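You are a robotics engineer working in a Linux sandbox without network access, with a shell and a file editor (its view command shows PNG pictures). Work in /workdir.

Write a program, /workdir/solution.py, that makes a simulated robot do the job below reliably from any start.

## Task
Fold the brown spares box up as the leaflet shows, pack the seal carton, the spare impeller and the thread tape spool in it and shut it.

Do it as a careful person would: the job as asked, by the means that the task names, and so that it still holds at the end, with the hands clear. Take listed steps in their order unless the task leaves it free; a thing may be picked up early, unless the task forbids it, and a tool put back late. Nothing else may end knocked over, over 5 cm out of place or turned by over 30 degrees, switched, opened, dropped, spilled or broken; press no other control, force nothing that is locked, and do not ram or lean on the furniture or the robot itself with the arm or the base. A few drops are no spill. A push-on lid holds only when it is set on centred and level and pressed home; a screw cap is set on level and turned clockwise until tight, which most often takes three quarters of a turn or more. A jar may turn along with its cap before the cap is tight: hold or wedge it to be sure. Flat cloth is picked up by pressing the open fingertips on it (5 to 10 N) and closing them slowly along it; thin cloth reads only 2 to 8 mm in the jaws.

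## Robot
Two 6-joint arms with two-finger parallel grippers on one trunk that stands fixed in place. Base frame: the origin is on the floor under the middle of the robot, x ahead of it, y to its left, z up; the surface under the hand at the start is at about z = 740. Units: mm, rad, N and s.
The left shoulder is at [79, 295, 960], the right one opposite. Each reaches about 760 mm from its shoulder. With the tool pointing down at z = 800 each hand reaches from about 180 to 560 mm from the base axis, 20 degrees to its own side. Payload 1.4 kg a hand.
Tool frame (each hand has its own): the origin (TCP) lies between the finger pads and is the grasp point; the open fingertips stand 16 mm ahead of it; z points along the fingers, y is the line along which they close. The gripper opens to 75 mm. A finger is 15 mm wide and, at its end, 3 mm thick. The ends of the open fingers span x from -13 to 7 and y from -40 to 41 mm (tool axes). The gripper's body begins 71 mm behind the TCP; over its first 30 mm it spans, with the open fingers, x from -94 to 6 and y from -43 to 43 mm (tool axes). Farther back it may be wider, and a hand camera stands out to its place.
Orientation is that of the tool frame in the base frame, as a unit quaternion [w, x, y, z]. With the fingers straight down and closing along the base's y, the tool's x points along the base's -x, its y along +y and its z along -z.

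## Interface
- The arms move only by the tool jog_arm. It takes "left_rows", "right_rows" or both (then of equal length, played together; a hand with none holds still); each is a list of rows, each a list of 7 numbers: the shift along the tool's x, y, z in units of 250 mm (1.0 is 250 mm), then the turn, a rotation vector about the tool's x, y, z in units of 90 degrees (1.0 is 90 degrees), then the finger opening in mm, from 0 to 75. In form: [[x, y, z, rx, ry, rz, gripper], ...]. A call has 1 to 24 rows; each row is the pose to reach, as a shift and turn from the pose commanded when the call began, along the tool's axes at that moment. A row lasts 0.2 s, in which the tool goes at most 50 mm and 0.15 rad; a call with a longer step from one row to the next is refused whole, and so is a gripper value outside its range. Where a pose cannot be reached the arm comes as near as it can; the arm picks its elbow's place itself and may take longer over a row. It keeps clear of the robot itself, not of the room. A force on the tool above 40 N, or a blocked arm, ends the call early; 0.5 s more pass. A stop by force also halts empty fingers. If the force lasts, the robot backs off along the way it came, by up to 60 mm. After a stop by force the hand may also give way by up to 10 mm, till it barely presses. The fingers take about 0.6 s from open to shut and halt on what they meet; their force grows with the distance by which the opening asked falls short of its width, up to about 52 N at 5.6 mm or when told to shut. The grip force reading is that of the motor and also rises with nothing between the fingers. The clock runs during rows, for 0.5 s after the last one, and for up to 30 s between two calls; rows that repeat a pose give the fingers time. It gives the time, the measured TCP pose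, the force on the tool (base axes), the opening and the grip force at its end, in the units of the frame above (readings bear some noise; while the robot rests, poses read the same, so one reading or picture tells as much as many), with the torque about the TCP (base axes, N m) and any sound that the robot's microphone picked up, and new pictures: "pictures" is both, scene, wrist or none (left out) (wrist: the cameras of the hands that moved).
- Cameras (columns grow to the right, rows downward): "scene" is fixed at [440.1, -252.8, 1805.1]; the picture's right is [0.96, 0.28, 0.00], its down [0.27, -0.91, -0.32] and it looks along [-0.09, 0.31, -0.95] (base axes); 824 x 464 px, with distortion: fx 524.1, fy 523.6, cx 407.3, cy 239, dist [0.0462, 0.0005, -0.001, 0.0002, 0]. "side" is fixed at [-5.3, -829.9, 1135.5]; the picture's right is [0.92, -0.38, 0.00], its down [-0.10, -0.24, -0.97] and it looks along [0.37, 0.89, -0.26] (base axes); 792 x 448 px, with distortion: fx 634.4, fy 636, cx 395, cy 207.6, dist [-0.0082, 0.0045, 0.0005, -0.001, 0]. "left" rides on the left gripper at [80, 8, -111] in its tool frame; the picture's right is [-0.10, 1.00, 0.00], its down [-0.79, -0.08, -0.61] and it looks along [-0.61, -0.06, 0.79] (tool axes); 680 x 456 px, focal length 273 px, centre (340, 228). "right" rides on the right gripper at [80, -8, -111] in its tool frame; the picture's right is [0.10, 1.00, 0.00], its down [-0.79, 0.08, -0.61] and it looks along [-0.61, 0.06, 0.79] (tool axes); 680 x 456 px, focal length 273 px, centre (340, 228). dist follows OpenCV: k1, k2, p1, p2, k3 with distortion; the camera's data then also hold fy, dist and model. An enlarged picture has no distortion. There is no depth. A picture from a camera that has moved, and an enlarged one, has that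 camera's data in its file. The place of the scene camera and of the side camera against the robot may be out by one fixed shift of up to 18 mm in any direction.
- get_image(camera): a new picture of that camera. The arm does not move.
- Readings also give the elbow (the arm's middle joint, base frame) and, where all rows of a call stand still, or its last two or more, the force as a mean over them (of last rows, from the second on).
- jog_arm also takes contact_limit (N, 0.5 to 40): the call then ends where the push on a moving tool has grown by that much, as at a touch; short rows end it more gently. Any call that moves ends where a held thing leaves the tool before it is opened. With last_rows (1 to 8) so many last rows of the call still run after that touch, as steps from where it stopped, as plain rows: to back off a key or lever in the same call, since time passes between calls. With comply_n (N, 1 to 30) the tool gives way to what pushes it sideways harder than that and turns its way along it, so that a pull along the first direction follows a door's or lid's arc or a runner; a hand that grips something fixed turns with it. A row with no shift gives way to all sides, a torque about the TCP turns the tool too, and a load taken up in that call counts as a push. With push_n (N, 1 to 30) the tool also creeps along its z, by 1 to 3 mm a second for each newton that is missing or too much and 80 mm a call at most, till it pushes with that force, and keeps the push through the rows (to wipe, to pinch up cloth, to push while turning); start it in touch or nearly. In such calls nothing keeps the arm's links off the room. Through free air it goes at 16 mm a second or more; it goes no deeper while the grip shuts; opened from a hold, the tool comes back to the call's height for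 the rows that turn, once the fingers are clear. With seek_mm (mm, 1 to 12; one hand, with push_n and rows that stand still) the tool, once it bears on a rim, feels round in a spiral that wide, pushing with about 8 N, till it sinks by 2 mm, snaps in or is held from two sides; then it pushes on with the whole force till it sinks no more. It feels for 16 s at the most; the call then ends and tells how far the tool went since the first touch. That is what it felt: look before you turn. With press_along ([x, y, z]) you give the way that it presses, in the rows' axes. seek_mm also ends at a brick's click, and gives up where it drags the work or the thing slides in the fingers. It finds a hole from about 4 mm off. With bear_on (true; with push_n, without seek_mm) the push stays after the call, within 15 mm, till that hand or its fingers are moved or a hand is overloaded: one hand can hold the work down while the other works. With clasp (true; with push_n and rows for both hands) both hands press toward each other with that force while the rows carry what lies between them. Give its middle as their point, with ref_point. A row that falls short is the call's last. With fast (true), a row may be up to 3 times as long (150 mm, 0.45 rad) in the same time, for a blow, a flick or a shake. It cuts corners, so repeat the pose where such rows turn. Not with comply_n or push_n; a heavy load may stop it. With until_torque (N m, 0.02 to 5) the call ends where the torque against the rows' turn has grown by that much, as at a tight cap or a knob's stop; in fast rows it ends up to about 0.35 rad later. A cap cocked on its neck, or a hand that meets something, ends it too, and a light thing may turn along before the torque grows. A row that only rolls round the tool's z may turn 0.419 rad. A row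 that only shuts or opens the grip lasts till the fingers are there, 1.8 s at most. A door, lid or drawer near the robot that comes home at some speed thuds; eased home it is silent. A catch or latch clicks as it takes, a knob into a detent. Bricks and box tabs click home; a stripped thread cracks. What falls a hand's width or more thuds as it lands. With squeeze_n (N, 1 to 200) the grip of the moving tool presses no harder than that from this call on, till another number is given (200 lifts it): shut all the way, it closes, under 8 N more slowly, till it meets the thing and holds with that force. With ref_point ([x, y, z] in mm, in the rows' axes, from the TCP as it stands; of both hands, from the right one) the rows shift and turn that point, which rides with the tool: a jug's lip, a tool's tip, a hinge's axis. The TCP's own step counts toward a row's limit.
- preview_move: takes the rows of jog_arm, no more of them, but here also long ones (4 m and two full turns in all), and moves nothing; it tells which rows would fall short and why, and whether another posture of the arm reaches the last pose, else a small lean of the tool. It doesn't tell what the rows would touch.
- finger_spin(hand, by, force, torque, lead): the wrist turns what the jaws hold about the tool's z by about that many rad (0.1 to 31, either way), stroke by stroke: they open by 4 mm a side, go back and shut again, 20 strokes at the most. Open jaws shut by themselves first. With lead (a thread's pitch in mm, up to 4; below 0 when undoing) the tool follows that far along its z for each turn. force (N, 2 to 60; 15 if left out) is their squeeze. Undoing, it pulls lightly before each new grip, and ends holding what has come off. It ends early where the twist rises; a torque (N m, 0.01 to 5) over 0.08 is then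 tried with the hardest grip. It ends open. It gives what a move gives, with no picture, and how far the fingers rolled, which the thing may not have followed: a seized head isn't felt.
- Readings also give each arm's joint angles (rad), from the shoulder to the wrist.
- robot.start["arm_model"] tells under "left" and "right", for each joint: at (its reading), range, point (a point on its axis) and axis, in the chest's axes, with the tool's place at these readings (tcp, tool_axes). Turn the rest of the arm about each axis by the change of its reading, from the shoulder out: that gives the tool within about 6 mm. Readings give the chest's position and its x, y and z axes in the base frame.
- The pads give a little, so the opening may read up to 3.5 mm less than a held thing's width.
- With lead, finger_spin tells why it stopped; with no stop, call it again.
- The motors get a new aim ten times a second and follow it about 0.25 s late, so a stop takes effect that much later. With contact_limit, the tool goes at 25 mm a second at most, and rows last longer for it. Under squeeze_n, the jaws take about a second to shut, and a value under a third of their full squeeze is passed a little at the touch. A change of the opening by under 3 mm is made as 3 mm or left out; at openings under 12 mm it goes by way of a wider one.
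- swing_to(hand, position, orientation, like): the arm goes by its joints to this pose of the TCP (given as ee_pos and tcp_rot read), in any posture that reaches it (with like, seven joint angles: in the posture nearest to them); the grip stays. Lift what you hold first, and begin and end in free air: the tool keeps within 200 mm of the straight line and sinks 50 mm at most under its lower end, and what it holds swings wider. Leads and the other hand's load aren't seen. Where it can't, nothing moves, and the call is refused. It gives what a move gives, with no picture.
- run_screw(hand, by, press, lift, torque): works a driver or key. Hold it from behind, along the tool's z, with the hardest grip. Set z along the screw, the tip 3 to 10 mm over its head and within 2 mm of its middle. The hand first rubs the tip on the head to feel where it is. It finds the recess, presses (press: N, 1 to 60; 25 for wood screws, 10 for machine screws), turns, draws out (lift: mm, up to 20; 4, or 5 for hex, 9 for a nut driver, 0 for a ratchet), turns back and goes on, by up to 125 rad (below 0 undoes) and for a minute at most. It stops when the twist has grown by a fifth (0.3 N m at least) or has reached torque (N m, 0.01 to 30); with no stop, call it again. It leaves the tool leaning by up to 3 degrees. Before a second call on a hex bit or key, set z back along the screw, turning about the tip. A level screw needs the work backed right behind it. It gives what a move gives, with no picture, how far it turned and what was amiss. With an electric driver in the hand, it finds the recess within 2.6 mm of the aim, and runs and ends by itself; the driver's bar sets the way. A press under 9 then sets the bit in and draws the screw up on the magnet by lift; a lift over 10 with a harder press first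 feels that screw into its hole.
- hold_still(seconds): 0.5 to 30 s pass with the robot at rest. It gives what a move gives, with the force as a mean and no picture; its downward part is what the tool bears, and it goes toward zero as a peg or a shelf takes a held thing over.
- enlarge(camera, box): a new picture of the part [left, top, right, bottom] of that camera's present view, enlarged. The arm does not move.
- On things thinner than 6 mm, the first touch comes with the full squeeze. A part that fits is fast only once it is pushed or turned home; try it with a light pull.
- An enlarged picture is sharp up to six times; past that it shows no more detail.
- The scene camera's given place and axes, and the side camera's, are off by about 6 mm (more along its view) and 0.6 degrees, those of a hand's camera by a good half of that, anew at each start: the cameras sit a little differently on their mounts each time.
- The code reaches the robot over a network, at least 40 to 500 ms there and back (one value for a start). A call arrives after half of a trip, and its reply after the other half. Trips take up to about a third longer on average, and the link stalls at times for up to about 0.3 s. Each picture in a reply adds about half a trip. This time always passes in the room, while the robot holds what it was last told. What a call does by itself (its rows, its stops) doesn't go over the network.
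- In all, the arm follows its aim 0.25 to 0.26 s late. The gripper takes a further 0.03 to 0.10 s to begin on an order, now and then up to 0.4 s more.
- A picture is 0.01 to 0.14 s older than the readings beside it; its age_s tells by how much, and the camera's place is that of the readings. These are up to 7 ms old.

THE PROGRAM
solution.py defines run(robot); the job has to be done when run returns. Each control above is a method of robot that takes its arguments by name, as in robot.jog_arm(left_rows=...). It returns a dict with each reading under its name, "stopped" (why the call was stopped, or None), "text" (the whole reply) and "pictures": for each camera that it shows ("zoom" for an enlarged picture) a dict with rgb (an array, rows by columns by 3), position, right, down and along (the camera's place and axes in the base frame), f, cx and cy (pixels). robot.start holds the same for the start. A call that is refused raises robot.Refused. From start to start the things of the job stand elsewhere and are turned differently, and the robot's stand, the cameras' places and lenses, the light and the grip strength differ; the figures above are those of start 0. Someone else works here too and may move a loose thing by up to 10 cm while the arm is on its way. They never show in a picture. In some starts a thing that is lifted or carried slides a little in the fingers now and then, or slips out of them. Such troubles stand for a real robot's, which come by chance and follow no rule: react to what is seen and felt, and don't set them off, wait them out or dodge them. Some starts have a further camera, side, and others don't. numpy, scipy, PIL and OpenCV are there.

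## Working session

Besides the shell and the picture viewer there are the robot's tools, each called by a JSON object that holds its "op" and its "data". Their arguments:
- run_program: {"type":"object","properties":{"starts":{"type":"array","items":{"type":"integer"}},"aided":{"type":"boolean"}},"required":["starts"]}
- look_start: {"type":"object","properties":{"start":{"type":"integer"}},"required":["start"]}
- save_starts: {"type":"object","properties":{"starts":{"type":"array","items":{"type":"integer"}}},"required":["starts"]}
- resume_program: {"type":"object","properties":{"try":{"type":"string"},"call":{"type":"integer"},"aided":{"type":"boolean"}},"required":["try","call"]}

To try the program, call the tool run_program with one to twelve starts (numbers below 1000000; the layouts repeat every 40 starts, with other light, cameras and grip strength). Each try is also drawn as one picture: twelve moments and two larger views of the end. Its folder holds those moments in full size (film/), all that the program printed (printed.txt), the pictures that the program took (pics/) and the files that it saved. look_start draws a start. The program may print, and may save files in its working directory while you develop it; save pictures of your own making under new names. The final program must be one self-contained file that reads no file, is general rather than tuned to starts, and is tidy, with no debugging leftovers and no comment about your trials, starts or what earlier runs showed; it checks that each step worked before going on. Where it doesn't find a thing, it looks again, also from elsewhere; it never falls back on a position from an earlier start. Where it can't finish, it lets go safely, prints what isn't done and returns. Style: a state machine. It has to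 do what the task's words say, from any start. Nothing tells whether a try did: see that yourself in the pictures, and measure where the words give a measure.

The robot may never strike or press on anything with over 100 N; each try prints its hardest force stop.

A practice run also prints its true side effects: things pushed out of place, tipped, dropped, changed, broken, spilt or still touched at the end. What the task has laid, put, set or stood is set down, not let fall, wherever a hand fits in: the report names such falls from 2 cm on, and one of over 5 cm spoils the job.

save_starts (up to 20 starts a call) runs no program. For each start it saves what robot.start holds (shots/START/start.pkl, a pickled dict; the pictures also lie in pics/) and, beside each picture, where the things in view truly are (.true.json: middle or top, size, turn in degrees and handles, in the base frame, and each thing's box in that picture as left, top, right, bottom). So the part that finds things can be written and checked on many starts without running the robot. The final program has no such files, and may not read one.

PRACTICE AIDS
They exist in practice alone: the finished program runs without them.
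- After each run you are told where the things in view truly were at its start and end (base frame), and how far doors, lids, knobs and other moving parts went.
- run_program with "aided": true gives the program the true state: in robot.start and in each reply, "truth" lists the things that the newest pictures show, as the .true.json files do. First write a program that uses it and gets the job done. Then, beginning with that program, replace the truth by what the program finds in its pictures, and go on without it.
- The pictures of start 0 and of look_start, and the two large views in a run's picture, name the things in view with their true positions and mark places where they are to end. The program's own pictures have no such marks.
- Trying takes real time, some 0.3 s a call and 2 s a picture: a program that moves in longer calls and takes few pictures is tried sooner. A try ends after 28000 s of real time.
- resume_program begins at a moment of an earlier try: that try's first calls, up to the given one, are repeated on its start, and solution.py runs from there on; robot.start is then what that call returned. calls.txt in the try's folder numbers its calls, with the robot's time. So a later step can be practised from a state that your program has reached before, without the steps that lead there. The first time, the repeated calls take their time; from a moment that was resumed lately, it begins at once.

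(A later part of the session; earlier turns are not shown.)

```bash
cd /workdir && cat core.py
```

```text
import re

import cv2
import numpy as np
from scipy.ndimage import map_coordinates
from scipy.spatial import cKDTree
from scipy.spatial.transform import Rotation

HANDS = ('left', 'right')
BENCH = 740.0
X, Y, Z = np.eye(3)
rad, deg = np.radians, np.degrees


class Trouble(Exception):
    """A step did not go as planned."""


# ---------------------------------------------------------------- geometry

def unit(v):
    return np.asarray(v, float) / np.linalg.norm(v)


def turn(axis, angle):
    """Rotation about a unit axis by an angle in radians."""
    x, y, z = axis
    c, s = np.cos(angle), np.sin(angle)
    k = 1 - c
    return np.array([[c + x * x * k, x * y * k - z * s, x * z * k + y * s],
                     [y * x * k + z * s, c + y * y * k, y * z * k - x * s],
                     [z * x * k - y * s, z * y * k + x * s, c + z * z * k]])


def exp_rot(v):
    angle = np.linalg.norm(v)
    return turn(v / angle, angle) if angle > 1e-12 else np.eye(3)


def log_rot(R):
    return cv2.Rodrigues(R)[0].ravel() if np.trace(R) < 2.999 else np.array(
        [R[2, 1] - R[1, 2], R[0, 2] - R[2, 0], R[1, 0] - R[0, 1]]) / 2


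def from_quat(q):
    return Rotation.from_quat([*q[1:], q[0]]).as_matrix()


def upright(camera_side, lean=0.0):
    """Fingers down, the hand camera toward camera_side, the hand leaning that way by lean degrees."""
    x = unit(camera_side)
    return turn(np.cross(Z, x), rad(lean)) @ np.array([x, np.cross(x, Z), -Z]).T


def fill(outline, step):
    """Points that cover a polygon and its edges."""
    P = np.array(outline, 'f4')
    grid = np.mgrid[P[:, 0].min():P[:, 0].max():step, P[:, 1].min():P[:, 1].max():step].reshape(2, -1).T
    inside = [p for p in grid if cv2.pointPolygonTest(P, (float(p[0]), float(p[1])), False) > 0]
    rim = [a + (b - a) * t for a, b in zip(P, np.roll(P, -1, 0))
           for t in np.linspace(0, 1, int(np.linalg.norm(b - a) / step) + 2)[1:]]
    return np.array(inside + rim, float)


def shell(low, high, step=10):
    """Points on the faces of a cuboid."""
    axes = [np.linspace(a, b, int((b - a) / step) + 2) for a, b in zip(low, high)]
    grid = np.stack(np.meshgrid(*axes), -1).reshape(-1, 3)
    return grid[((grid == low) | (grid == high)).any(1)]


# ---------------------------------------------------------------- the box
# Box frame: u to the right, v toward the lid, w up from the bench under the middle of the base.

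def both_halves(half):
    return half + [(-u, v) for u, v in half[::-1]]


def flipped(outline, su, sv=1):
    return [(su * u, sv * v) for u, v in outline]


SIDE = [(86.5, -63), (141.2, -63), (141.2, 63), (86.5, 63)]
EAR = [(89.5, 63), (139, 63), (139, 103), (129, 122.5), (89.5, 122.5)]
WING = [(82, 127.5), (92, 129.8), (99.2, 134.8), (110.3, 146.7), (128, 178.3), (128, 218.4), (82, 236.4)]
PANELS = {  # name: parent, a point of the crease, direction away from the crease, outline when flat
    'base': (None, None, None, both_halves([(86.5, -66.5), (86.5, 66.5)])),
    'R': ('base', (86.5, 0), (1, 0), SIDE),
    'L': ('base', (-86.5, 0), (-1, 0), flipped(SIDE, -1)),
    'RB': ('R', (115, 63), (0, 1), EAR),
    'RF': ('R', (115, -63), (0, -1), flipped(EAR, 1, -1)),
    'LB': ('L', (-115, 63), (0, 1), flipped(EAR, -1)),
    'LF': ('L', (-115, -63), (0, -1), flipped(EAR, -1, -1)),
    'F': ('base', (0, -66.5), (0, -1), both_halves([(86.5, -66.5), (86.5, -121.5)])),
    'T': ('F', (0, -121.5), (0, -1), both_halves([(84, -121.5), (82, -128.4)])),
    'I': ('T', (0, -128.4), (0, -1),
          both_halves([(82.5, -128.4), (80, -181), (66, -181), (66, -184), (29, -184), (29, -181)])),
    'B': ('base', (0, 66.5), (0, 1), both_halves([(86, 66.5), (86, 121.6)])),
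    'lid': ('B', (0, 121.6), (0, 1), both_halves([(82, 121.6), (82, 244.5)])),
    'flap': ('lid', (0, 244.5), (0, 1), both_halves([(75.8, 244.5), (64.3, 290.6)])),
    'RW': ('lid', (82, 198), (1, 0), WING),
    'LW': ('lid', (-82, 198), (-1, 0), flipped(WING, -1)),
}
NAMES = list(PANELS)
CARD = 3.0


def panel_poses(angles):
    """Rotation and shift of every panel in the box frame for crease angles in degrees."""
    poses = {'base': (np.eye(3), np.zeros(3))}
    for name in NAMES[1:]:
        parent, point, out, _ = PANELS[name]
        R = turn((out[1], -out[0], 0), rad(angles.get(name, 0)))
        point = np.array([*point, CARD / 2])
        R0, t0 = poses[parent]
        poses[name] = R0 @ R, R0 @ (point - R @ point) + t0
    return poses


def rim_samples(outline, step=5):
    """Points along an outline with their outward normals."""
    P = np.array(outline, float)
    Q = np.roll(P, -1, 0)
    sense = np.sign(np.sum(P[:, 0] * Q[:, 1] - P[:, 1] * Q[:, 0]))
    rows = []
    for a, b in zip(P, Q):
        length = np.linalg.norm(b - a)
        d = (b - a) / length
        if length > 6:
            rows += [[*(a + d * t), sense * d[1], -sense * d[0]]
                     for t in np.linspace(3, length - 3, int(length / step) + 1)]
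    return rows


def panel_map():
    """Which panel covers each millimetre of the flat blank."""
    labels = np.zeros((600, 600), 'u1')
    for i, name in enumerate(NAMES):
        cv2.fillPoly(labels, [np.round((np.array(PANELS[name][3]) + 300) * 8).astype('i4')], i + 1, shift=3)
    return labels


RIM = np.array([[i, *row] for i, name in enumerate(NAMES) for row in rim_samples(PANELS[name][3])])
FACES = {name: np.insert(fill(PANELS[name][3], 5), 2, CARD / 2, axis=1) for name in NAMES}
LABELS = panel_map()


def panel_points(angles, names=NAMES):
    return np.vstack([FACES[name] @ R.T + t for name, (R, t) in panel_poses(angles).items() if name in names])


def first_hit(poses, eye, rays):
    """Index of the first panel that each ray meets, or -1; all in the box frame."""
    depth, which = np.full(len(rays), np.inf), np.full(len(rays), -1)
    for i, (R, t) in enumerate(poses.values()):
        e, d = R.T @ (eye - t), rays @ R
        s = ((CARD if e[2] > CARD / 2 else 0) - e[2]) / (d[:, 2] + 1e-12)
        cell = np.clip(e[:2] + s[:, None] * d[:, :2] + 300.5, 0, 599).astype(int)
        hit = (LABELS[cell[:, 1], cell[:, 0]] == i + 1) & (s > 0) & (s < depth)
        depth[hit], which[hit] = s[hit], i
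    return which


# ---------------------------------------------------------------- the arms

TIP = 16.0                                                    # the fingertips ahead of the TCP
STIFFNESS = np.array([80, 80, 80, 10, 10, 10.])               # N m / rad
FRICTION = np.array([4.3, 10.4, 7.9, 7.4, 7, 6.7]) * 1e-3     # rad that a moving joint trails
BACKLASH = np.array([2.5, 0.8, 0, 0, 0, 0]) * 1e-3            # rad that a link trails its motor
FLEX = np.array([1.2, 1.8, 0.8, 4, 4, 4]) * 1e-3              # rad / N m between motor and link
JOINTS = [0, 1, 3, 4, 5, 6]

FINGER = fill([(6, 16), (-5, 16), (-47, -27), (-67, -39), (-95, -47), (-95, -54), (6, -54)], 6)
FINGER_THICKNESS = np.interp(-FINGER[:, 1], [-16, 10, 53], [2, 7, 23])
HAND_BODY = np.vstack([
    shell([-95, -42, -85], [8, 42, -54], 14), shell([75, -22, -133], [103, 22, -103], 14),
    shell([-20, -8, -128], [75, 8, -114], 16),
    [(-43 + 30 * np.cos(a), 30 * np.sin(a), z) for a in np.arange(0, 6.2, .52) for z in range(-150, -84, 16)]])
BALL = np.array([[np.sqrt(1 - z * z) * np.cos(2.4 * i), np.sqrt(1 - z * z) * np.sin(2.4 * i), z]
                 for i, z in enumerate(np.linspace(-.96, .96, 24))])


def hand_points(gap):
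    """The hand's surface in the tool frame."""
    fingers = [np.c_[FINGER[:, 0], side * (gap / 2 + k * FINGER_THICKNESS), FINGER[:, 1]]
               for side in (-1, 1) for k in (0, 1)]
    return np.vstack(fingers + [HAND_BODY])


def trunk_distance(points):
    """How far points lie from the robot's trunk and its shelf."""
    x, z = points[..., 0], points[..., 2]
    return np.minimum(np.hypot(np.maximum(x - 150, 0), np.maximum(np.abs(z - 842) - 23, 0)), np.where(z < 820, x - 70, 99))


class Chain:
    """Kinematics of one arm."""

    def __init__(self, start, hand):
        model, chest = start['arm_model'][hand], np.array(start['chest position'])
        self.q0 = np.array(model['at'])[JOINTS]
        self.low, self.high = np.array(model['range'])[JOINTS].T
        self.points = np.array(model['point'])[JOINTS] + chest
        self.axes = [unit(a) for a in np.array(model['axis'])[JOINTS]]
        self.p0 = np.array(model['tcp']) + chest
        self.R0 = Rotation.from_matrix(np.array(model['tool_axes']).T).as_matrix()
        p, _, points, axes = self.links(np.array([0, 0, 0, 0, np.pi / 2, 0]))      # the arm stretched straight up
        self.foot, self.sign = points[0], np.sign(axes[0, 2])
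        self.shoulder, self.upper, self.fore = np.diff(points[:4, 2] + 1j * points[:4, 0])
        self.wrist_length = points[4, 2] - points[3, 2]
        self.hand_length = np.array([p[0] - points[5, 0], 0, p[2] + TIP - points[4, 2]])

    def links(self, q):
        """The TCP's place and orientation, and the joints' places and axes."""
        R, t, points, axes = np.eye(3), np.zeros(3), [], []
        for point, axis, angle in zip(self.points, self.axes, q - self.q0):
            points.append(R @ point + t)
            axes.append(R @ axis)
            R = R @ turn(axis, angle)
            t = points[-1] - R @ point
        return R @ self.p0 + t, R @ self.R0, np.array(points), np.array(axes)

    def tip(self, q):
        p, R = self.links(q)[:2]
        return p + TIP * R[:, 2], R

    def inverse(self, tip, R, offsets=0):
        """Joint angles that put the fingertips there, and how far they stay from their limits; takes stacks, too."""
        x, z = R[..., 0], R[..., 2]
        wrist = tip - R @ self.hand_length - self.foot
        heading = np.arctan2(wrist[..., 1], wrist[..., 0])
        ahead = np.stack([np.cos(heading), np.sin(heading), 0 * heading], -1)
        normal = np.cross(Z, ahead)
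        pitch = np.arctan2((z * ahead).sum(-1), z[..., 2]) % (2 * np.pi)
        fifth = np.cross(normal, z)
        roll = np.arctan2((x * np.cross(z, fifth)).sum(-1), (x * fifth).sum(-1))
        end = wrist[..., 2] + 1j * (wrist * ahead).sum(-1) - self.shoulder - self.wrist_length * np.exp(1j * pitch)
        upper, fore = abs(self.upper), abs(self.fore)
        cosine = (abs(end) ** 2 - upper ** 2 - fore ** 2) / (2 * upper * fore)
        elbow = np.arccos(np.clip(cosine, -1, 1)) - np.angle(self.fore / self.upper)
        lift = np.angle(end / (self.upper + self.fore * np.exp(1j * elbow)))
        side = np.arcsin(np.clip((z * normal).sum(-1), -1, 1))
        q = np.stack([self.sign * heading, lift, elbow, pitch - lift - elbow,
                      np.pi / 2 - self.sign * side, self.sign * roll], -1)
        room = np.minimum(q - offsets - self.low, self.high - q + offsets) * [1.5, 1.5, 1.5, 1.5, 1.5, 2.5]
        return q, np.minimum(room.min(-1), 2 * (0.995 - abs(cosine)))

    def solve(self, tip, R, margin=0.0):
        q, room = self.inverse(tip, R)
        return q if room > margin else None

    def torques(self, q, force, at):
        """Joint torques of gravity, and those that make the point `at` push with `force`."""
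        p, R, points, axes = self.links(q)
        centres = np.vstack([(points[1:5] + points[2:6]) / 2, p + R @ [-30, 0, -100]])
        weights = 9.81 * np.array([1.4, 1.0, .45, .4, .9])
        gravity = [0] + [-np.cross(axes[j], weights[j - 1:] @ (centres[j - 1:] - points[j]))[2] for j in range(1, 6)]
        return np.array(gravity) / 1000, np.cross(axes, at - points) @ force / 1000

    def surface(self, q, gap, whole=False):
        """Points on the hand, the wrist and the forearm (whole: the upper arm too)."""
        p, R, points, _ = self.links(q)
        out = [hand_points(gap) @ R.T + p]
        for j, radius in ((5, 34), (4, 36), (3, 30), (2, 38))[:4 if whole else 3]:
            a, b = points[j], points[j - 1]
            out += [a + (b - a) * t + radius * BALL for t in np.linspace(0, 1, int(np.linalg.norm(b - a) / 30) + 2)]
        return np.vstack(out)


class Arm:
    """What one arm was last told and what it reads."""

    def __init__(self, start, hand):
        self.hand, self.chain = hand, Chain(start, hand)
        self.sense = np.zeros(6)        # the way in which each joint last moved
        self.read(start)
        self.rest()

    def read(self, reply):
        self.q = np.array(reply[self.hand + '_joint angles'])[JOINTS]
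        self.pose = np.array(reply[self.hand + '_ee_pos']), from_quat(reply[self.hand + '_tcp_rot'])
        self.gap = reply[self.hand + '_finger_gap']
        self.squeeze = reply[self.hand + '_gripper_force']
        self.felt = np.array(reply[self.hand + '_wrist_force'])
        self.moment = np.array(reply[self.hand + '_moment'])

    def rest(self):
        """The command is the pose that was read, as at the start and after a stop."""
        self.command, self.grip = self.pose, self.gap
        self.aim, self.force = None, np.zeros(3)

    def bend(self, q, force, at):
        """What the links turn beyond their motors, and what the motors give way to the force."""
        gravity, load = self.chain.torques(q, force, at)
        return FLEX * (gravity - [0, 8, -5, -1, 0, 0] - load) - BACKLASH * self.sense, load / STIFFNESS


# ---------------------------------------------------------------- pictures

class View:
    """One picture with its camera's data."""

    def __init__(self, picture, camera):
        self.camera, self.rgb = camera, picture['rgb']
        axes = np.array([picture['right'], picture['down'], picture['along']], float)
        self.axes, self.place = Rotation.from_matrix(axes).as_matrix(), np.array(picture['position'], float)
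        self.focal = np.array([picture['f'], picture.get('fy', picture['f'])])
        self.centre = np.array([picture['cx'], picture['cy']]) - 0.5
        self.lens = picture.get('dist')
        smooth = cv2.GaussianBlur(self.rgb.astype('f4'), (0, 0), 0.8)
        self.brown = smooth[..., 0] - smooth[..., 2]
        tint = np.log(smooth + 6)
        self.red, self.light, self.blue = tint[..., 0] - tint[..., 1], tint[..., 1], tint[..., 2] - tint[..., 1]
        self.card = np.where(self.red < .45, np.clip((self.red - self.blue - .26) / .08, -1, 1), -1)
        self.hidden = np.zeros(self.rgb.shape[:2], 'u1')

    def pixels(self, points, place, axes):
        d = (points - place) @ axes.T
        ab = d[..., :2] / np.maximum(d[..., 2:], 1)
        if self.lens is not None:
            k, r2, a, b = self.lens, (ab ** 2).sum(-1, keepdims=True), ab[..., :1], ab[..., 1:]
            ab = ab * (1 + k[0] * r2 + k[1] * r2 * r2) + np.concatenate(
                [2 * k[2] * a * b + k[3] * (r2 + 2 * a * a), k[2] * (r2 + 2 * b * b) + 2 * k[3] * a * b], -1)
        return ab * self.focal + self.centre

    def hide(self, points, place, axes, radius):
        """Marks what balls about these points cover."""
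        depth = (points - place) @ axes[2]
        near = depth > 20
        for (u, v), d in zip(self.pixels(points[near], place, axes).clip(-9e3, 9e3), depth[near]):
< truncated lines 331-439 >
...scene':
            return view.place + mount[:3], view.axes @ exp_rot(mount[3:]).T
        p, R = view.chain.links(view.q + self.offsets(view.camera, x))[:2]
        return p + R @ (view.mount + mount[:3]), view.mount_axes @ (R @ exp_rot(mount[3:])).T

    def jacobian(self, measure, x, entries):
        base, J = measure(x), None
        for i in entries:
            moved = x.copy()
            step = 1e-3 * np.sqrt(self.P[i, i]) + 1e-7
            moved[i] += step
            J = np.zeros((len(base), len(x))) if J is None else J
            J[:, i] = (measure(moved) - base) / step
        return base, J

    def posterior(self, J, weights):
        return np.linalg.solve(np.eye(len(self.x)) + self.P @ (J.T * weights) @ J, self.P)

    def update(self, measure, seen, noise, entries, gate=4):
        """Takes in a measurement unless it is too unlikely."""
        base, J = self.jacobian(measure, self.x, entries)
        error = seen - base
        if error @ np.linalg.solve(J @ self.P @ J.T + noise ** 2 * np.eye(len(error)), error) > gate ** 2:
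            return False
        self.P = self.posterior(J, noise ** -2)
        self.x = self.x + self.P @ J.T @ error / noise ** 2
        return True

    def see_fingers(self, view):
        """The open fingertips show how the camera sits on the hand."""
        index = self.MOUNT[view.camera]

        def measure(x):
            return view.pixels(self.APEXES, view.mount + x[index][:3], view.mount_axes @ exp_rot(x[index][3:]).T).ravel()

        seen = [view.finger_apex(near) for near in measure(self.x).reshape(2, 2)]
        return all(s is not None for s in seen) and self.update(
            measure, np.ravel(seen), 0.8, range(index.start, index.stop))

    def rim_pixels(self, view, x, panel, points):
        Rb, tb = self.box(x)
        poses = list(panel_poses(self.angles(x)).values())
        R, t = np.array([p[0] for p in poses])[panel], np.array([p[1] for p in poses])[panel]
        return view.pixels((np.einsum('nij,nj->ni', R, points) + t) @ Rb.T + tb, *self.camera(view, x))

    def silhouette(self, view, x):
        """Rim points at which the card should stand against something else, with their picture normals."""
        (Rb, tb), (place, axes), poses = self.box(x), self.camera(view, x), panel_poses(self.angles(x))
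        eye, panel = Rb.T @ (place - tb), RIM[:, 0].astype(int)
        R, t = (np.array([p[k] for p in poses.values()])[panel] for k in (0, 1))
        points = np.c_[RIM[:, 1:3], np.where(((eye - t) * R[:, :, 2]).sum(1) > CARD / 2, CARD, 0)]
        rays = np.einsum('nij,nj->ni', R, points) + t - eye
        out = np.einsum('nij,nj->ni', R[:, :, :2], RIM[:, 3:])
        across = np.cross(rays, np.cross(out, R[:, :, 2]))
        across /= np.linalg.norm(across, axis=1, keepdims=True) + 1e-9
        slant = (across * out).sum(1)
        depth = rays @ Rb.T @ axes[2]
        across *= (np.sign(slant) * np.maximum(depth / view.focal[0], .6))[:, None]
        pixels, beside = (view.pixels((eye + r) @ Rb.T + tb, place, axes) for r in (rays, rays + across))
        along = view.pixels((eye + rays + np.cross(out, R[:, :, 2])) @ Rb.T + tb, place, axes) - pixels
        normals = along[:, ::-1] * [1, -1] / (np.linalg.norm(along, axis=1, keepdims=True) + 1e-9)
        normals *= np.sign((normals * (beside - pixels)).sum(1))[:, None]
        keep = (depth > 30) & (np.abs(slant) > .15) & (pixels > 6).all(1) & (pixels < np.array(view.hidden.shape[::-1]) - 7).all(1)
        keep[keep] = view.hidden[tuple(pixels[keep].astype(int).T[::-1])] == 0
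        for k, wanted in ((-3, panel), (2.5, -1), (5, -1)):
            keep[keep] = first_hit(poses, eye, (rays + k * across)[keep]) == np.broadcast_to(wanted, keep.shape)[keep]
        return panel[keep], points[keep], pixels[keep], normals[keep]

    def see_box(self, view):
        """Fits the card's outline to a picture; gives the share of the outline that was found."""
        parts = [self.MOUNT[view.camera], self.BOX]
        if view.camera in HANDS:
            parts += [self.OFFSET[view.camera], self.PLAY[view.camera]]
        entries = [i for s in parts for i in range(s.start, s.stop)] + list(self.CREASE.values())
        x, widest = self.x, None
        for reach in (40, 25, 14, 8, 5, 3, 3):
            panel, points, pixels, normals = self.silhouette(view, x)
            if len(panel) < 15:
                return 0
            J = self.jacobian(lambda y: (self.rim_pixels(view, y, panel, points) * normals).sum(1), x, entries)[1]
            widest = widest or max(8, 4 * np.sqrt(np.percentile((J @ self.P * J).sum(1), 90)))
            reach = int(min(reach, widest))
            shift, sharp = view.seek(pixels, normals, reach)
            found = sharp > max(5, .3 * np.percentile(sharp, 70))
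            noise, seen, guess = max(reach / 4, .6), shift + J @ (x - self.x), x - self.x
            for width in (4, 2, 1, 1, 1):
                weights = found / (1 + ((seen - J @ guess) / (noise * width)) ** 2) ** 2 / (6 * noise ** 2)
                P = self.posterior(J, weights)
                guess = P @ J.T @ (weights * seen)
            x = self.x + guess
        good = found & (np.abs(seen - J @ guess) < 1.5)
        view.fit = panel, pixels, good
        if good.sum() >= 25 and good.mean() > .68:
            self.x, self.P = x, (P + P.T) / 2
            return good.mean()
        return 0

    def find_box(self, view, shift, angle):
        """Searches a picture for the box within a shift and an angle of where it was, then fits its outline."""
        (Rb, tb), (place, axes), poses = self.box(), self.camera(view), panel_poses(self.angles())
        eye, ground = Rb.T @ (place - tb), np.insert(np.moveaxis(np.mgrid[-220:221:11., -260:361:11.], 0, -1), 2, 0, -1)
        covered = (first_hit(poses, eye, ground.reshape(-1, 3) - eye) >= 0).reshape(ground.shape[:2])
        outside = ground[(cv2.dilate(covered.astype('u1'), np.ones((3, 3))) > 0) & ~covered]
        inside = panel_points(self.angles())
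        best, _ = view.match(view.card, inside[::len(inside) // 170], outside, self.x[self.BOX], (shift, shift, rad(angle)), (14, 3), place, axes)
        before = self.x.copy(), self.P.copy()
        self.renew(self.BOX, best, [8, 8, rad(2.5)])
        found = self.see_box(view)
        if not found:
            self.x, self.P = before
        return found


# ---------------------------------------------------------------- moving and looking

class Rig:
    """Both arms, moved in true coordinates, and the cameras."""

    def __init__(self, robot):
        self.robot, self.belief = robot, Belief()
        self.arms = {hand: Arm(robot.start, hand) for hand in HANDS}
        self.reply = robot.start
        self.obstacles = {}

    def take(self, reply):
        self.reply = reply
        for arm in self.arms.values():
            arm.read(reply)

    def joints(self, hand):
        """The true joint angles."""
        arm = self.arms[hand]
        return arm.q + self.belief.offsets(hand) + arm.bend(arm.q, arm.force, arm.pose[0])[0]

    def tip(self, hand):
        return self.arms[hand].chain.tip(self.joints(hand))

    def aim(self, hand):
        """The true joint angles that the arm was last sent to."""
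        arm = self.arms[hand]
        return self.joints(hand) if arm.aim is None else arm.aim + self.belief.offsets(hand)

    def view(self, picture, camera):
        view = View(picture, camera)
        if camera in HANDS:
            arm = self.arms[camera]
            view.chain, view.q = arm.chain, self.joints(camera) - self.belief.offsets(camera)
            view.mount, view.mount_axes = arm.pose[1].T @ (view.place - arm.pose[0]), view.axes @ arm.pose[1]
            eye = view.mount + self.belief.x[Belief.MOUNT[camera]][:3], view.mount_axes
            finger = np.array([(6, 0, 16), (6, 3, 16), (-5, 0, 16), (-47, 0, -27), (-95, 0, -47), (10, 30, -35),
                               (14, 42, -58), (14, 0, -58), (-95, 40, -54), (10, 42, -85)]) + arm.gap / 2 * Y
            for points in (finger, finger * [1, -1, 1], shell([-95, -60, -100], [14, 60, -54], 200)):
                view.hide_hull(points, *eye)
        for hand, arm in self.arms.items():
            if hand != camera:
                view.hide(arm.chain.surface(self.joints(hand), arm.gap, True), *self.belief.camera(view), 14)
        return view

    def look(self, hand):
        """Updates the belief from a hand's camera."""
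        view = self.view(self.robot.get_image(camera=hand)['pictures'][hand], hand)
        if self.arms[hand].gap > 74:
            self.belief.see_fingers(view)
        self.belief.renew(Belief.PLAY[hand], 0, [.002, .003, .003, .004, .004, .004])
        self.last_view = view
        return self.belief.see_box(view) or self.belief.find_box(view, 112, 38)

    def overview(self):
        return self.view(self.robot.get_image(camera='scene')['pictures']['scene'], 'scene')

    def row(self, hand, q, grip, force, at):
        """The command that brings the links to q while the point `at` pushes with `force`."""
        arm = self.arms[hand]
        aim = q - self.belief.offsets(hand)
        if arm.aim is not None:
            arm.sense = np.clip(arm.sense + (aim - arm.aim) / .003, -1, 1)
        arm.aim, arm.force, arm.grip = aim, force, grip
        beyond, give = arm.bend(q, force, at)
        return (*arm.chain.links(aim - beyond + give + FRICTION * arm.sense)[:2], grip)

    def line(self, hand, tip=None, R=None, grip=None, force=None, step=20, rows=1, finger=0):
        """Rows along a straight line; what is left out stays. `finger` is the y of the point that pushes."""
        arm, q = self.arms[hand], self.aim(hand)
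        (tip0, R0), grip0, force0 = arm.chain.tip(q), arm.grip, arm.force
        shift = np.zeros(3) if tip is None else tip - tip0
        spin = np.zeros(3) if R is None else log_rot(R @ R0.T)
        more = np.zeros(3) if force is None else force - force0
        wider = 0 if grip is None else grip - grip0
        count = int(np.ceil(max(rows, np.linalg.norm(shift) / step, np.linalg.norm(spin) / .09, np.linalg.norm(more) / 4)))
        out = []
        for s in np.arange(1, count + 1) / count:
            t, Rs = tip0 + s * shift, exp_rot(s * spin) @ R0
            q = arm.chain.solve(t, Rs)
            if q is None:
                raise Trouble(f'the {hand} hand cannot reach {t.round()}')
            out.append(self.row(hand, q, grip0 + s * wider, force0 + s * more, t + finger * Rs[:, 1]))
        return out

    def play(self, hand, rows, **options):
        """Sends rows to an arm, in steps and calls that are not too long."""
        arm, steps = self.arms[hand], []
        for (p0, R0, *_), (p, R, grip) in zip([arm.command] + rows, rows):
            spin = log_rot(R @ R0.T)
            count = int(max(np.linalg.norm(p - p0) / 45, np.linalg.norm(spin) / .135)) + 1
            steps += [(p0 + s * (p - p0), exp_rot(s * spin) @ R0, grip) for s in np.arange(1, count + 1) / count]
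        while steps:
            (p0, R0), part = arm.command, steps[:24]
            self.take(self.robot.jog_arm(**options, **{hand + '_rows': [
                [*map(float, R0.T @ (p - p0) / 250), *map(float, log_rot(R0.T @ R) / rad(90)), float(np.clip(grip, 0, 75))]
                for p, R, grip in part]}))
            arm.command, steps = part[-1][:2], steps[24:]
            stop = self.reply['stopped'] or ('out of reach' if 'out of reach' in self.reply['text'] else '')
            if 'left the tool' in stop:     # card that shifts between the fingers ends a call, too
                row = re.search(r'row (\d+)', stop)
                arm.command = arm.pose
                return self.play(hand, part[min(int(row.group(1)) if row else 24, len(part) - 1):] + steps, **options)
            if stop:
                arm.rest()
                raise Trouble(f'a move was stopped: {stop}')

    def move(self, hand, *legs, **options):
        """Plays straight legs, each a dict of line()'s arguments."""
        self.play(hand, [row for leg in legs for row in self.line(hand, **leg)], **options)

    def surroundings(self, hand, box=True):
        """A tree of all that a hand has to keep clear of."""
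        other = HANDS[hand == 'left']
        points = [self.arms[other].chain.surface(self.aim(other), self.arms[other].gap, True), *self.obstacles.values()]
        if box:
            Rb, tb = self.belief.box()
            points += [(FACES[name] @ R.T + t) @ Rb.T + tb for name, (R, t) in panel_poses(self.belief.angles()).items()]
        return cKDTree(np.vstack(points))

    def clearance(self, hand, q, gap, tree, bench=True):
        points = self.arms[hand].chain.surface(q, gap)
        room = np.minimum(tree.query(points, distance_upper_bound=40)[0], trunk_distance(points)).min()
        return min(room, points[:, 2].min() - BENCH if bench else 40, 40)

    def travel(self, hand, tip, R, grip):
        """Takes a hand through free air to a pose."""
        arm = self.arms[hand]
        start, goal = self.aim(hand), arm.chain.solve(tip, R)
        if goal is None:
            raise Trouble(f'the {hand} hand cannot reach {tip.round()}')
        tree, gap = self.surroundings(hand), max(grip, arm.grip)
        ends = [(arm.chain.tip(q)[0], self.clearance(hand, q, gap, tree)) for q in (start, goal)]

        def steps(a, b, size):
            return np.linspace(a, b, int(np.abs(b - a).max() / size) + 2)[1:]

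        def free(a, b, margin):
            for q in steps(a, b, .05):
                here = arm.chain.tip(q)[0]
                wanted = min([margin] + [room - 2 + margin / 150 * np.linalg.norm(here - end) for end, room in ends])
                if self.clearance(hand, q, gap, tree) < wanted:
                    return False
            return True

        def raised(q, by):
            t, Rq = arm.chain.tip(q)
            for way in (Z, unit(Z - Rq[:, 2]), -Rq[:, 2]):
                up = arm.chain.solve(t + by * way, Rq)
                if up is not None:
                    return up
            return q - by / 400 * np.array([0, 1, 0, 0, 0, 0])

        routes = [[]] + [[raised(start, a), raised(goal, b)] for a, b in ((40, 40), (90, 40), (40, 90), (100, 100), (170, 170))]
        random = np.random.default_rng(0)
        routes += [[r[0], raised((r[0] + r[1]) / 2, 60) + random.normal(0, .25, 6), r[1]] for r in routes[1:] * 8]
        for margin, via in [(25, via) for via in routes[:14]] + [(margin, via) for margin in (16, 9) for via in routes]:
            route = [start] + [np.clip(q, arm.chain.low + .03, arm.chain.high - .03) for q in via] + [goal]
            if all(free(a, b, margin) for a, b in zip(route, route[1:])):
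                path = [q for a, b in zip(route, route[1:]) for q in steps(a, b, .055)]
                return self.play(hand, [self.row(hand, q, grip, np.zeros(3), tip) for q in path + [goal]], squeeze_n=200)
        raise Trouble(f'the {hand} hand finds no free way to {tip.round()}')
```

```bash
cd /workdir && sed -n 328,442p core.py
```

```text
        depth = (points - place) @ axes[2]
        near = depth > 20
        for (u, v), d in zip(self.pixels(points[near], place, axes).clip(-9e3, 9e3), depth[near]):
            cv2.circle(self.hidden, (int(u), int(v)), int(self.focal[0] * radius / d) + 2, 1, -1)

    def hide_hull(self, points, place, axes):
        hull = cv2.convexHull(self.pixels(points, place, axes).clip(-3e3, 3e3).astype('i4'))
        cv2.fillConvexPoly(self.hidden, hull, 1)
        cv2.polylines(self.hidden, [hull], True, 1, 12)

    def on_plane(self, pixels, height, place, axes):
        """Where the rays through these pixels meet a level plane."""
        ab = (np.asarray(pixels, float) - self.centre) / self.focal
        if self.lens is not None:
            ab = ab / (1 + self.lens[0] * (ab ** 2).sum(-1, keepdims=True) / (1 + 2 * self.lens[0] * (ab ** 2).sum(-1, keepdims=True)))
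        rays = ab @ axes[:2] + axes[2]
        return place + rays * (height - place[2]) / np.minimum(rays[..., 2:], -1e-3)

    def match(self, evidence, inside, outside, near, reach, steps, place, axes):
        """The place (x, y, yaw) within reach of `near` at which points inside and outside a thing best suit a picture of evidence."""
        evidence = np.pad(np.where(self.hidden, 0, evidence), 1)
        points, signs = np.vstack([inside, outside]), np.r_[np.ones(len(inside)), -np.ones(len(outside))]
        for step in steps:
            shifts = np.stack(np.meshgrid(*[np.arange(-r, r + 1, step) for r in reach[:2]], 0), -1).reshape(-1, 1, 3) + [*near[:2], BENCH]
            yaws, scores = near[2] + np.arange(-reach[2], reach[2] + 1e-3, step / 150), []
            for yaw in yaws:
                u, v = np.clip(self.pixels(points @ turn(Z, yaw).T + shifts, place, axes) + 1.5, 0, np.array(evidence.shape[::-1]) - 1).astype(int).T
                scores.append(signs @ evidence[v, u] / len(signs))
            i, j = np.unravel_index(np.argmax(scores), np.shape(scores))
            near, reach = np.array([*shifts[j, 0, :2], yaws[i]]), (step, step, step / 150)
        return near, scores[i][j]

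    def seek(self, pixels, normals, reach):
        """How far along each normal the card ends, and how sharply."""
        steps = np.arange(-reach - 2, reach + 3)
        where = (pixels[:, None] + steps[None, :, None] * normals[:, None]).transpose(2, 0, 1)[::-1]
        brown = map_coordinates(self.brown, where, order=1, mode='nearest')
        fall = brown[:, :-2] - brown[:, 2:]
        fall[map_coordinates(self.hidden, where, order=0, mode='nearest')[:, 1:-1] > 0] = 0
        steps = steps[1:-1]
        best = (fall * np.exp(-.35 * (steps / reach) ** 2))[:, 1:-1].argmax(1) + 1
        a, b, c = (fall[np.arange(len(fall)), best + k] for k in (-1, 0, 1))
        return steps[best] + np.clip(.5 * (a - c) / np.minimum(a - 2 * b + c, -1e-6), -.5, .5), b

    def finger_apex(self, near):
        """The end of the dark finger that is expected at this pixel, or None."""
        x, y = int(near[0]) - 25, int(near[1]) - 20
        patch = cv2.GaussianBlur(self.rgb[y:y + 60, x:x + 50].astype('f4'), (0, 0), .6)
        patch = cv2.resize(patch, None, fx=4, fy=4, interpolation=cv2.INTER_CUBIC).max(2)
        dark, bright = np.percentile(patch[-40:], 15), np.percentile(patch[:60], 30)
        mask = cv2.morphologyEx((patch < (dark + bright) / 2).astype('u1'), cv2.MORPH_OPEN, np.ones((7, 7)))
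        count, labels, stats, _ = cv2.connectedComponentsWithStats(mask)
        if count < 2 or bright < 1.5 * dark:
            return None
        rows, columns = np.nonzero(labels == 1 + np.argmax(stats[1:, 4]))
        top = rows.min()
        if top < 6:
            return None
        return np.array([x + (columns[rows < top + 8].mean() + .5) / 4 - 1, y + (top + .5) / 4 - 1])


class Belief:
    """A Kalman filter for the joints' offsets, the cameras' mounts, the box's place and its creases' angles."""

    OFFSET = {'left': slice(0, 6), 'right': slice(6, 12)}
    PLAY = {'left': slice(12, 18), 'right': slice(18, 24)}
    MOUNT = {'left': slice(24, 30), 'right': slice(30, 36), 'scene': slice(36, 42)}
    BOX = slice(42, 45)
    CREASE = {name: 45 + i for i, name in enumerate(NAMES[1:])}
    APEXES = np.array([[5.7, -39.55, 16.5], [5.7, 39.55, 16.5]])

    def __init__(self):
        offsets, mount = rad([1.2, 1.2, 1.2, 2.2, 2, 2.2]), [3, 3, 4.5, .007, .007, .007]
        self.x = np.zeros(59)
        self.P = np.diag(np.r_[offsets, offsets, [1e-4] * 12, mount, mount, [12, 12, 14, .011, .011, .011],
                               [300, 300, 3], [.1] * 14] ** 2)

    def renew(self, index, value, spread):
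        """Forgets what was known about some entries."""
        self.x[index] = value
        self.P[index, :] = 0
        self.P[:, index] = 0
        index = np.arange(len(self.x))[index]
        self.P[index, index] = np.square(spread)

    def expect(self, spread=8, **angles):
        for name, angle in angles.items():
            self.renew(self.CREASE[name], angle, spread)

    def box_nudged(self, shift=6, angle=2):
        self.P[self.BOX, self.BOX] += np.diag([shift, shift, rad(angle)]) ** 2

    def offsets(self, hand, x=None):
        x = self.x if x is None else x
        return x[self.OFFSET[hand]] + x[self.PLAY[hand]]

    def box(self, x=None):
        bx, by, yaw = (self.x if x is None else x)[self.BOX]
        return turn(Z, yaw), np.array([bx, by, BENCH])

    def angles(self, x=None):
        x = self.x if x is None else x
        return {name: x[i] for name, i in self.CREASE.items()}

    def spread(self, name):
        return np.sqrt(self.P[self.CREASE[name], self.CREASE[name]])

    def camera(self, view, x=None):
        """The true place and axes of a view's camera."""
        x = self.x if x is None else x
        mount = x[self.MOUNT[view.camera]]
        if view.camera == 'scene':
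            return view.place + mount[:3], view.axes @ exp_rot(mount[3:]).T
        p, R = view.chain.links(view.q + self.offsets(view.camera, x))[:2]
        return p + R @ (view.mount + mount[:3]), view.mount_axes @ (R @ exp_rot(mount[3:])).T
```

```bash
cd /workdir && sed -n 1,330p job.py
```

```text
from itertools import compress, islice, product
from scipy.ndimage import distance_transform_edt
from scipy.sparse import csr_matrix
from scipy.sparse.csgraph import dijkstra
from core import *
from sv import *

# ---------------------------------------------------------------- ways of laying a hand on the box
# A pose is the place of the fingertips and the tool's axes, in the box frame.

FLAT_WIDTH = {'L': 54.7, 'R': 54.7, 'F': 55, 'I': 52.6, 'flap': 46.1, 'LW': 46, 'RW': 46}


def sin(angle):
    return np.sin(rad(angle))


def cos(angle):
    return np.cos(rad(angle))


def heading(angle):
    return np.array([cos(angle), sin(angle), 0])


def between(a, b, step):
    """Values from after a up to b, no more than step apart."""
    return np.linspace(a, b, int(abs(b - a) / step) + 2)[1:]


def springs_back_to(angle):
    """Where a crease comes to rest after it was held at this angle."""
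    return 0.635 * angle - 6


class Way:
    """One way to do a step: its cost, its telling poses with their finger openings, and the panels it touches."""

    cost, touches, rests = 0, (), ('base',)

    def keys(self):
        raise NotImplementedError


class Across(Way):
    """The jaws across the crease of a panel that lies flat: x runs outward from the crease, w up."""

    def __init__(self, name, side, lean, along=0):
        _, point, out, _ = PANELS[name]
        self.name, self.width, self.out = name, FLAT_WIDTH[name], np.array([*out, 0.])
        self.axis = np.cross(self.out, Z)
        self.origin = np.array([*point, 6 * abs(sin(lean))]) + along * self.axis
        self.R = upright(side * self.axis, lean)
        self.outer = np.sign(self.R[:, 1] @ self.out)
        self.cost, self.touches, self.rests = 0.3 * abs(lean) + 0.1 * abs(along), (name,), ('base', name)
        self.label = (name, side, lean, along)

    def pose(self, x, w, tilt, y=0):
        """The point that lies y outward of the middle between the tips is at (x, w); the hand tilts inward."""
        R = turn(self.axis, rad(tilt)) @ self.R
        return self.origin + x * self.out + w * Z - y * self.outer * R[:, 1], R

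    def polar(self, radius, angle):
        """The shut fingers lie along the panel."""
        return self.pose(radius * cos(angle), CARD / 2 + radius * sin(angle), angle - 90)


class Pinch(Across):
    """The inner finger holds the crease down while the outer one takes the edge up."""

    TILT = 42

    def keys(self):
        return [(self.pose(20, 30, -4), 75), (self.pose(20, 0, -4), 75), (self.pose(0, 3, Pinch.TILT, -26), 52),
                (self.pose(5, 45, 5, -37), 75)]


class Swing(Across):
    """The fingers take the lifted edge by its faces and turn it past upright."""

    TILT, FULL, PART = -25, 149, 104

    def __init__(self, name, side, lean, top):
        super().__init__(name, side, lean)
        self.top, self.cost = top, self.cost + (self.FULL - top) / 2
        self.label += (top,)

    def viewing(self):
        return self.pose(-25, 85, 15)

    def keys(self):
        return [(self.pose(self.width + 14, 40, self.TILT, 16), 32), (self.pose(self.width - 8, 6, self.TILT, 16), 32),
                *[(self.polar(self.width - 14, angle), 3) for angle in between(90, self.top, 35)],
                (self.polar(self.width + 15, 80), 40), (self.viewing(), 75)]


class Stand(Swing):
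    """A pinch and then a swing."""

    def keys(self):
        return Pinch.keys(self) + super().keys()


class Grasp(Way):
    """The fingers take a standing side, or one of its ears, by its faces from above."""

    GAP = 36

    def __init__(self, name, angles, flip, lean):
        self.name, self.angles, self.touches, self.cost = name, angles, (name, name[0]), 0.3 * abs(lean)
        up = np.array([1. if name[0] == 'R' else -1., 0, 0])
        self.point = 123 * up + {'': 0, 'B': 103, 'F': -103}[name[1:]] * Y + CARD / 2 * Z
        self.R = turn(Z, rad(lean)) @ np.array([flip * Y, np.cross(-up, flip * Y), -up]).T
        self.label = (name, flip, lean)

    def pose(self, back=0, **angles):
        R, t = panel_poses({**self.angles, **angles})[self.name]
        return R @ (self.point - back * self.R[:, 2]) + t, R @ self.R

    def keys(self):
        return [(self.pose(40), self.GAP), (self.pose(), self.GAP)]


class EarTurn(Grasp):
    """The jaws come down already turned a little; shutting them brings the ear there."""

    SIDE, FIRST, TOP = 87, 22, 148

    def at(self, angle, back=0):
        return self.pose(back, **{self.name[0]: self.SIDE, self.name: angle})

    def start(self):
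        return min(self.angles[self.name] + self.FIRST, max(self.angles[self.name], 45))

    def first(self, back=0):
        return self.pose(back, **{self.name: self.start()})

    def keys(self):
        return [(self.first(40), 62), (self.first(), 62), (self.at(80), 3), (self.at(self.TOP), 3), (self.at(80, 40), 24)]


class Hold(Way):
    """Both fingertips press the blank on the bench."""

    GAP = 70

    def __init__(self, panel, v, direction, lean):
        self.tip = np.array([0, v, CARD + 6 * abs(sin(lean))])
        self.R, self.cost, self.rests = upright(heading(direction), lean), 0.15 * abs(lean), ('base', panel)
        self.label = (panel, v, direction, lean)

    def pose(self, up=0):
        return self.tip + up * Z, self.R

    def keys(self):
        return [(self.pose(30), self.GAP), (self.pose(), self.GAP)]


def holds(*spots):
    return [Hold(*spot, direction, lean) for spot in spots for direction in range(0, 360, 30) for lean in (-15, 0, 20, 36)]


class Roll(Across):
    """The inner finger pushes the front wall up and its inner wall over; then the outer one backs the wall."""

    def __init__(self, side, lean, along=0):
        super().__init__('F', side, lean, along)
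        self.touches, self.rests = ('F', 'T', 'I'), ('base', 'F', 'I')

    # the wall's angle, that of both top creases together, the hand's tilt, the opening, the push inward and downward
    RISE = np.array([(0, 22, -28, 0, 0, 0), (15, 38, -28, 0, 1.5, -1), (35, 45, -25, 0, 2, -.5), (60, 45, -20, 30, 2, .5),
                     (85, 48, -15, 60, 2, 2), (90, 70, -10, 62, 1, 4), (90, 95, -4, 56, 0, 5)])
    TUCK = np.array([(90, 95, -4, 56, 0, 5), (90, 115, 0, 49, 0, 6), (90, 135, 0, 40, 0, 6), (90, 155, 0, 28, 0, 5), (90, 172, 0, 16, 0, 4)])

    def at(self, wall, bend, tilt, gap, off=0):
        """The inner fingertip on the inner wall, near its edge."""
        def ray(angle):
            return np.array([cos(angle), sin(angle)])
        slope = wall + bend
        edge = 55 * ray(wall) + 6.9 * ray(wall + bend / 2) + 52.6 * ray(slope) + 1.5 * ray(slope - 90) + [0, 1.5]
        back = min(11, edge[1] - 6) * ray(max(slope, 102 + tilt)) if slope < 180 else 11 * ray(slope)
        return self.pose(*(edge - back + [off, 0]), tilt, -gap / 2 - 1.5 * (slope < 180)), gap

    def keys(self):
        return [self.at(0, 45, -28, 0, 25)] + [self.at(*k[:4]) for k in (*self.RISE, self.TUCK[-1])] + [(self.pose(-3.5, 80, 0), 40)]


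def place_frames(places):
    """Rotations and shifts of box frames from rows of x, y and yaw."""
    c, s, zero = np.cos(places[:, 2]), np.sin(places[:, 2]), np.zeros(len(places))
    return np.stack([c, -s, zero, s, c, zero, zero, zero, zero + 1], -1).reshape(-1, 3, 3), np.c_[places[:, :2], zero + BENCH]


def outline_of(points, step=None):
    """The points that stand out when seen from above; with a step, the outermost one of each strip."""
    if step is None:
        return points[cv2.convexHull(points[:, :2].astype('f4'), returnPoints=False).ravel()]
    strips = [(points[points[:, 1 - k] // step == strip], k) for k in (0, 1) for strip in np.unique(points[:, 1 - k] // step)]
    return np.array([strip[end(strip[:, k])] for strip, k in strips for end in (np.argmin, np.argmax)])


def other(hand):
    return HANDS[hand == 'left']


# ---------------------------------------------------------------- where to do a step

class Planner:
    """Finds a hand and a way for a step, a place for the box at which there is one, and a route to that place."""

    AXES = np.arange(220, 680, 20), np.arange(-380, 400, 20), rad(np.arange(0, 360, 10))
    CORNER, VOXEL, VOXELS = np.array([-100, -800, BENCH]), 8, (140, 200, 48)
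    LEVER = np.array([1, 1, 170])       # a turn of one radian counts as so many millimetres

    def __init__(self, rig):
        self.rig, self.belief = rig, rig.belief
        self.edge = 150
        self.rest = {hand: (np.array([250, y, 960.]), upright(-X)) for hand, y in zip(HANDS, (480, -480))}
        self.resting = {hand: arm.chain.surface(arm.chain.solve(*self.rest[hand]), 75, True) for hand, arm in rig.arms.items()}
        self.field = None

    def voxels(self, points):
        return tuple(np.moveaxis(np.clip((points - self.CORNER) / self.VOXEL + .5, 0, np.array(self.VOXELS) - 1).astype(int), -1, 0))

    def map_room(self):
        """Maps how far each point lies from the robot's trunk and from the things on the bench."""
        empty = np.ones(self.VOXELS, bool)
        empty[self.voxels(np.vstack([self.CORNER, *self.rig.obstacles.values()]))] = False
        points = np.moveaxis(np.indices(self.VOXELS), 0, -1) * self.VOXEL + self.CORNER
        self.field = np.minimum(distance_transform_edt(empty) * self.VOXEL, trunk_distance(points))

    def room(self, points, places):
        """How far points that go with the box stay from all else."""
        R, t = place_frames(places)
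        return self.field[self.voxels(points @ R.transpose(0, 2, 1) + t[:, None])].min(1)

    def on_bench(self, places, names):
        R, t = place_frames(places)
        return (R[:, 0, :2] @ np.vstack([PANELS[name][3] for name in names]).T + t[:, :1]).min(1) > self.edge - 5

    def free(self, places):
        """How much room the box has at these places; none where it would not lie safely on the bench."""
        points = panel_points(self.belief.angles())
        points = np.vstack([points[::60], outline_of(points), outline_of(points[points[:, 2] < 12], 20)])
        return np.where(self.on_bench(places + [25, 0, 0], ('base', 'B')), self.room(points, places), -1)

    def clear_of_box(self, ways):
        """Those ways in which the hand keeps off the panels that it is not to touch."""
        angles, trees, kept = self.belief.angles(), {}, []
        for way in ways:
            if way.touches not in trees:
                points = panel_points(angles, [name for name in NAMES if name not in way.touches])
                trees[way.touches] = cKDTree(np.vstack([points[points[:, 2] > 12], [0, 0, 1e4]]))
            poses, way.gaps = zip(*way.keys())
            way.tips, way.turns = map(np.array, zip(*poses))
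            hands = np.array([(hand_points(gap) - TIP * Z) @ R.T + tip for (tip, R), gap in zip(poses, way.gaps)])
            way.points = hands.reshape(-1, 3)
            room = trees[way.touches].query(way.points, distance_upper_bound=20)[0].min()
            if room > 6 and hands[:, -len(HAND_BODY):, 2].min() > 10:
                way.penalty = way.cost + 20 - min(room, 20)
                way.outline = np.vstack([outline_of(way.points[way.points[:, 2] < top]) for top in (way.points[:, 2].min() + 25, 125, 999)
                                         if top > way.points[:, 2].min()])
                kept.append(way)
        return kept

    def pair(self, ways, holding):
        """Notes for each way which holds leave it room."""
        for way in ways:
            tree = cKDTree(way.points)
            way.holds = np.array([tree.query(hold.points[::3], distance_upper_bound=30)[0].min() > 22 for hold in holding], bool)

    def joints(self, hand, way, places):
        R, t = place_frames(places)
        q, slack = self.rig.arms[hand].chain.inverse(way.tips @ R.transpose(0, 2, 1) + t[:, None], R[:, None] @ way.turns,
                                                     self.belief.offsets(hand))
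        return q, slack.min(1)

    def reaches(self, hand, ways, places, wanted):
        """For each way and place, whether the hand gets there."""
        good = np.zeros((len(ways), len(places)), bool)
        for row, way in zip(good, ways):
            left = np.flatnonzero(self.on_bench(places - [100 * wanted, 0, 0], way.rests))
            left = left[self.joints(hand, way, places[left])[1] > wanted]
            row[left] = self.room(way.outline, places[left]) > 8 + 70 * wanted
        return good

    def ranked(self, hand, ways, place, avoid, wanted):
        """The ways that this hand can take at a place, the best first, each with its worth and the arm's joints."""
        tree = cKDTree(np.vstack([avoid, *self.rig.obstacles.values()]))
        tried = [(way, *self.joints(hand, way, place)) for way, good in zip(ways, self.reaches(hand, ways, place, wanted)) if good[0]]
        for way, q, slack in sorted(tried, key=lambda entry: entry[0].penalty - min(100 * entry[2][0], 30))[:20]:
            room = min(self.rig.clearance(hand, k, gap, tree, False) for k, gap in zip(q[0], way.gaps))
            if room > 8 + 70 * wanted:
                yield min(100 * slack[0], 30) - way.penalty + min(room - 30, 0), way, q[0]

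    def at(self, place, ways, holding, wanted):
        """The working hand, its way and the other hand's hold; or None."""
        place, choices = np.atleast_2d(place), []
        for hand in HANDS:
            for worth, way, q in islice(self.ranked(hand, ways, place, self.resting[other(hand)], wanted), 3):
                if not holding:
                    choices.append((worth, hand, way, None))
                    continue
                swept = np.vstack([self.rig.arms[hand].chain.surface(k, gap, True) for k, gap in zip(q, way.gaps)])
                holds_left = list(compress(holding, way.holds))
                choices += [(min(worth, other_worth), hand, way, hold) for other_worth, hold, _ in
                            islice(self.ranked(other(hand), holds_left, place, swept, wanted), 3)]
        return max(choices, key=lambda choice: choice[0])[1:] if choices else None

    def change(self, start, goal):
        change = goal - start
        change[..., 2] = (change[..., 2] + np.pi) % (2 * np.pi) - np.pi
        return change

    def standing_sides(self):
        return [name for name in 'LR' if self.belief.angles()[name] > 48]

    def routes(self):
        """The cost of sliding the box to each place of a grid, and each place's forerunner. Only a standing side turns it."""
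        here, turns = self.belief.x[Belief.BOX], (-1, 0, 1) if self.standing_sides() else (0,)
        self.grid = np.stack(np.meshgrid(*self.AXES, indexing='ij'), -1).reshape(-1, 3) + [0, 0, here[2]]
        room, shape = self.free(self.grid), [len(axis) for axis in self.AXES]
        reached = np.min([np.linalg.norm(self.grid[:, :2] - arm.chain.foot[:2], axis=1) for arm in self.rig.arms.values()], 0) < 640
        distance = np.linalg.norm(self.change(here, self.grid) * self.LEVER, axis=1)
        usable = reached & (room >= np.minimum(max(self.free(here[None])[0], 0) + distance / 8 - 4, 14))
        cells, index = np.indices(shape).reshape(3, -1).T, np.arange(len(room))
        near = np.flatnonzero(usable & (distance < 45) & np.isin((cells[:, 2] + 1) % shape[2] - 1, turns))
        links = [(np.full(len(near), len(room)), near, distance[near] + 1)]
        for step in product((-1, 0, 1), (-1, 0, 1), turns):
            to = np.ravel_multi_index((cells + step).T, shape, mode=('clip', 'clip', 'wrap'))
```

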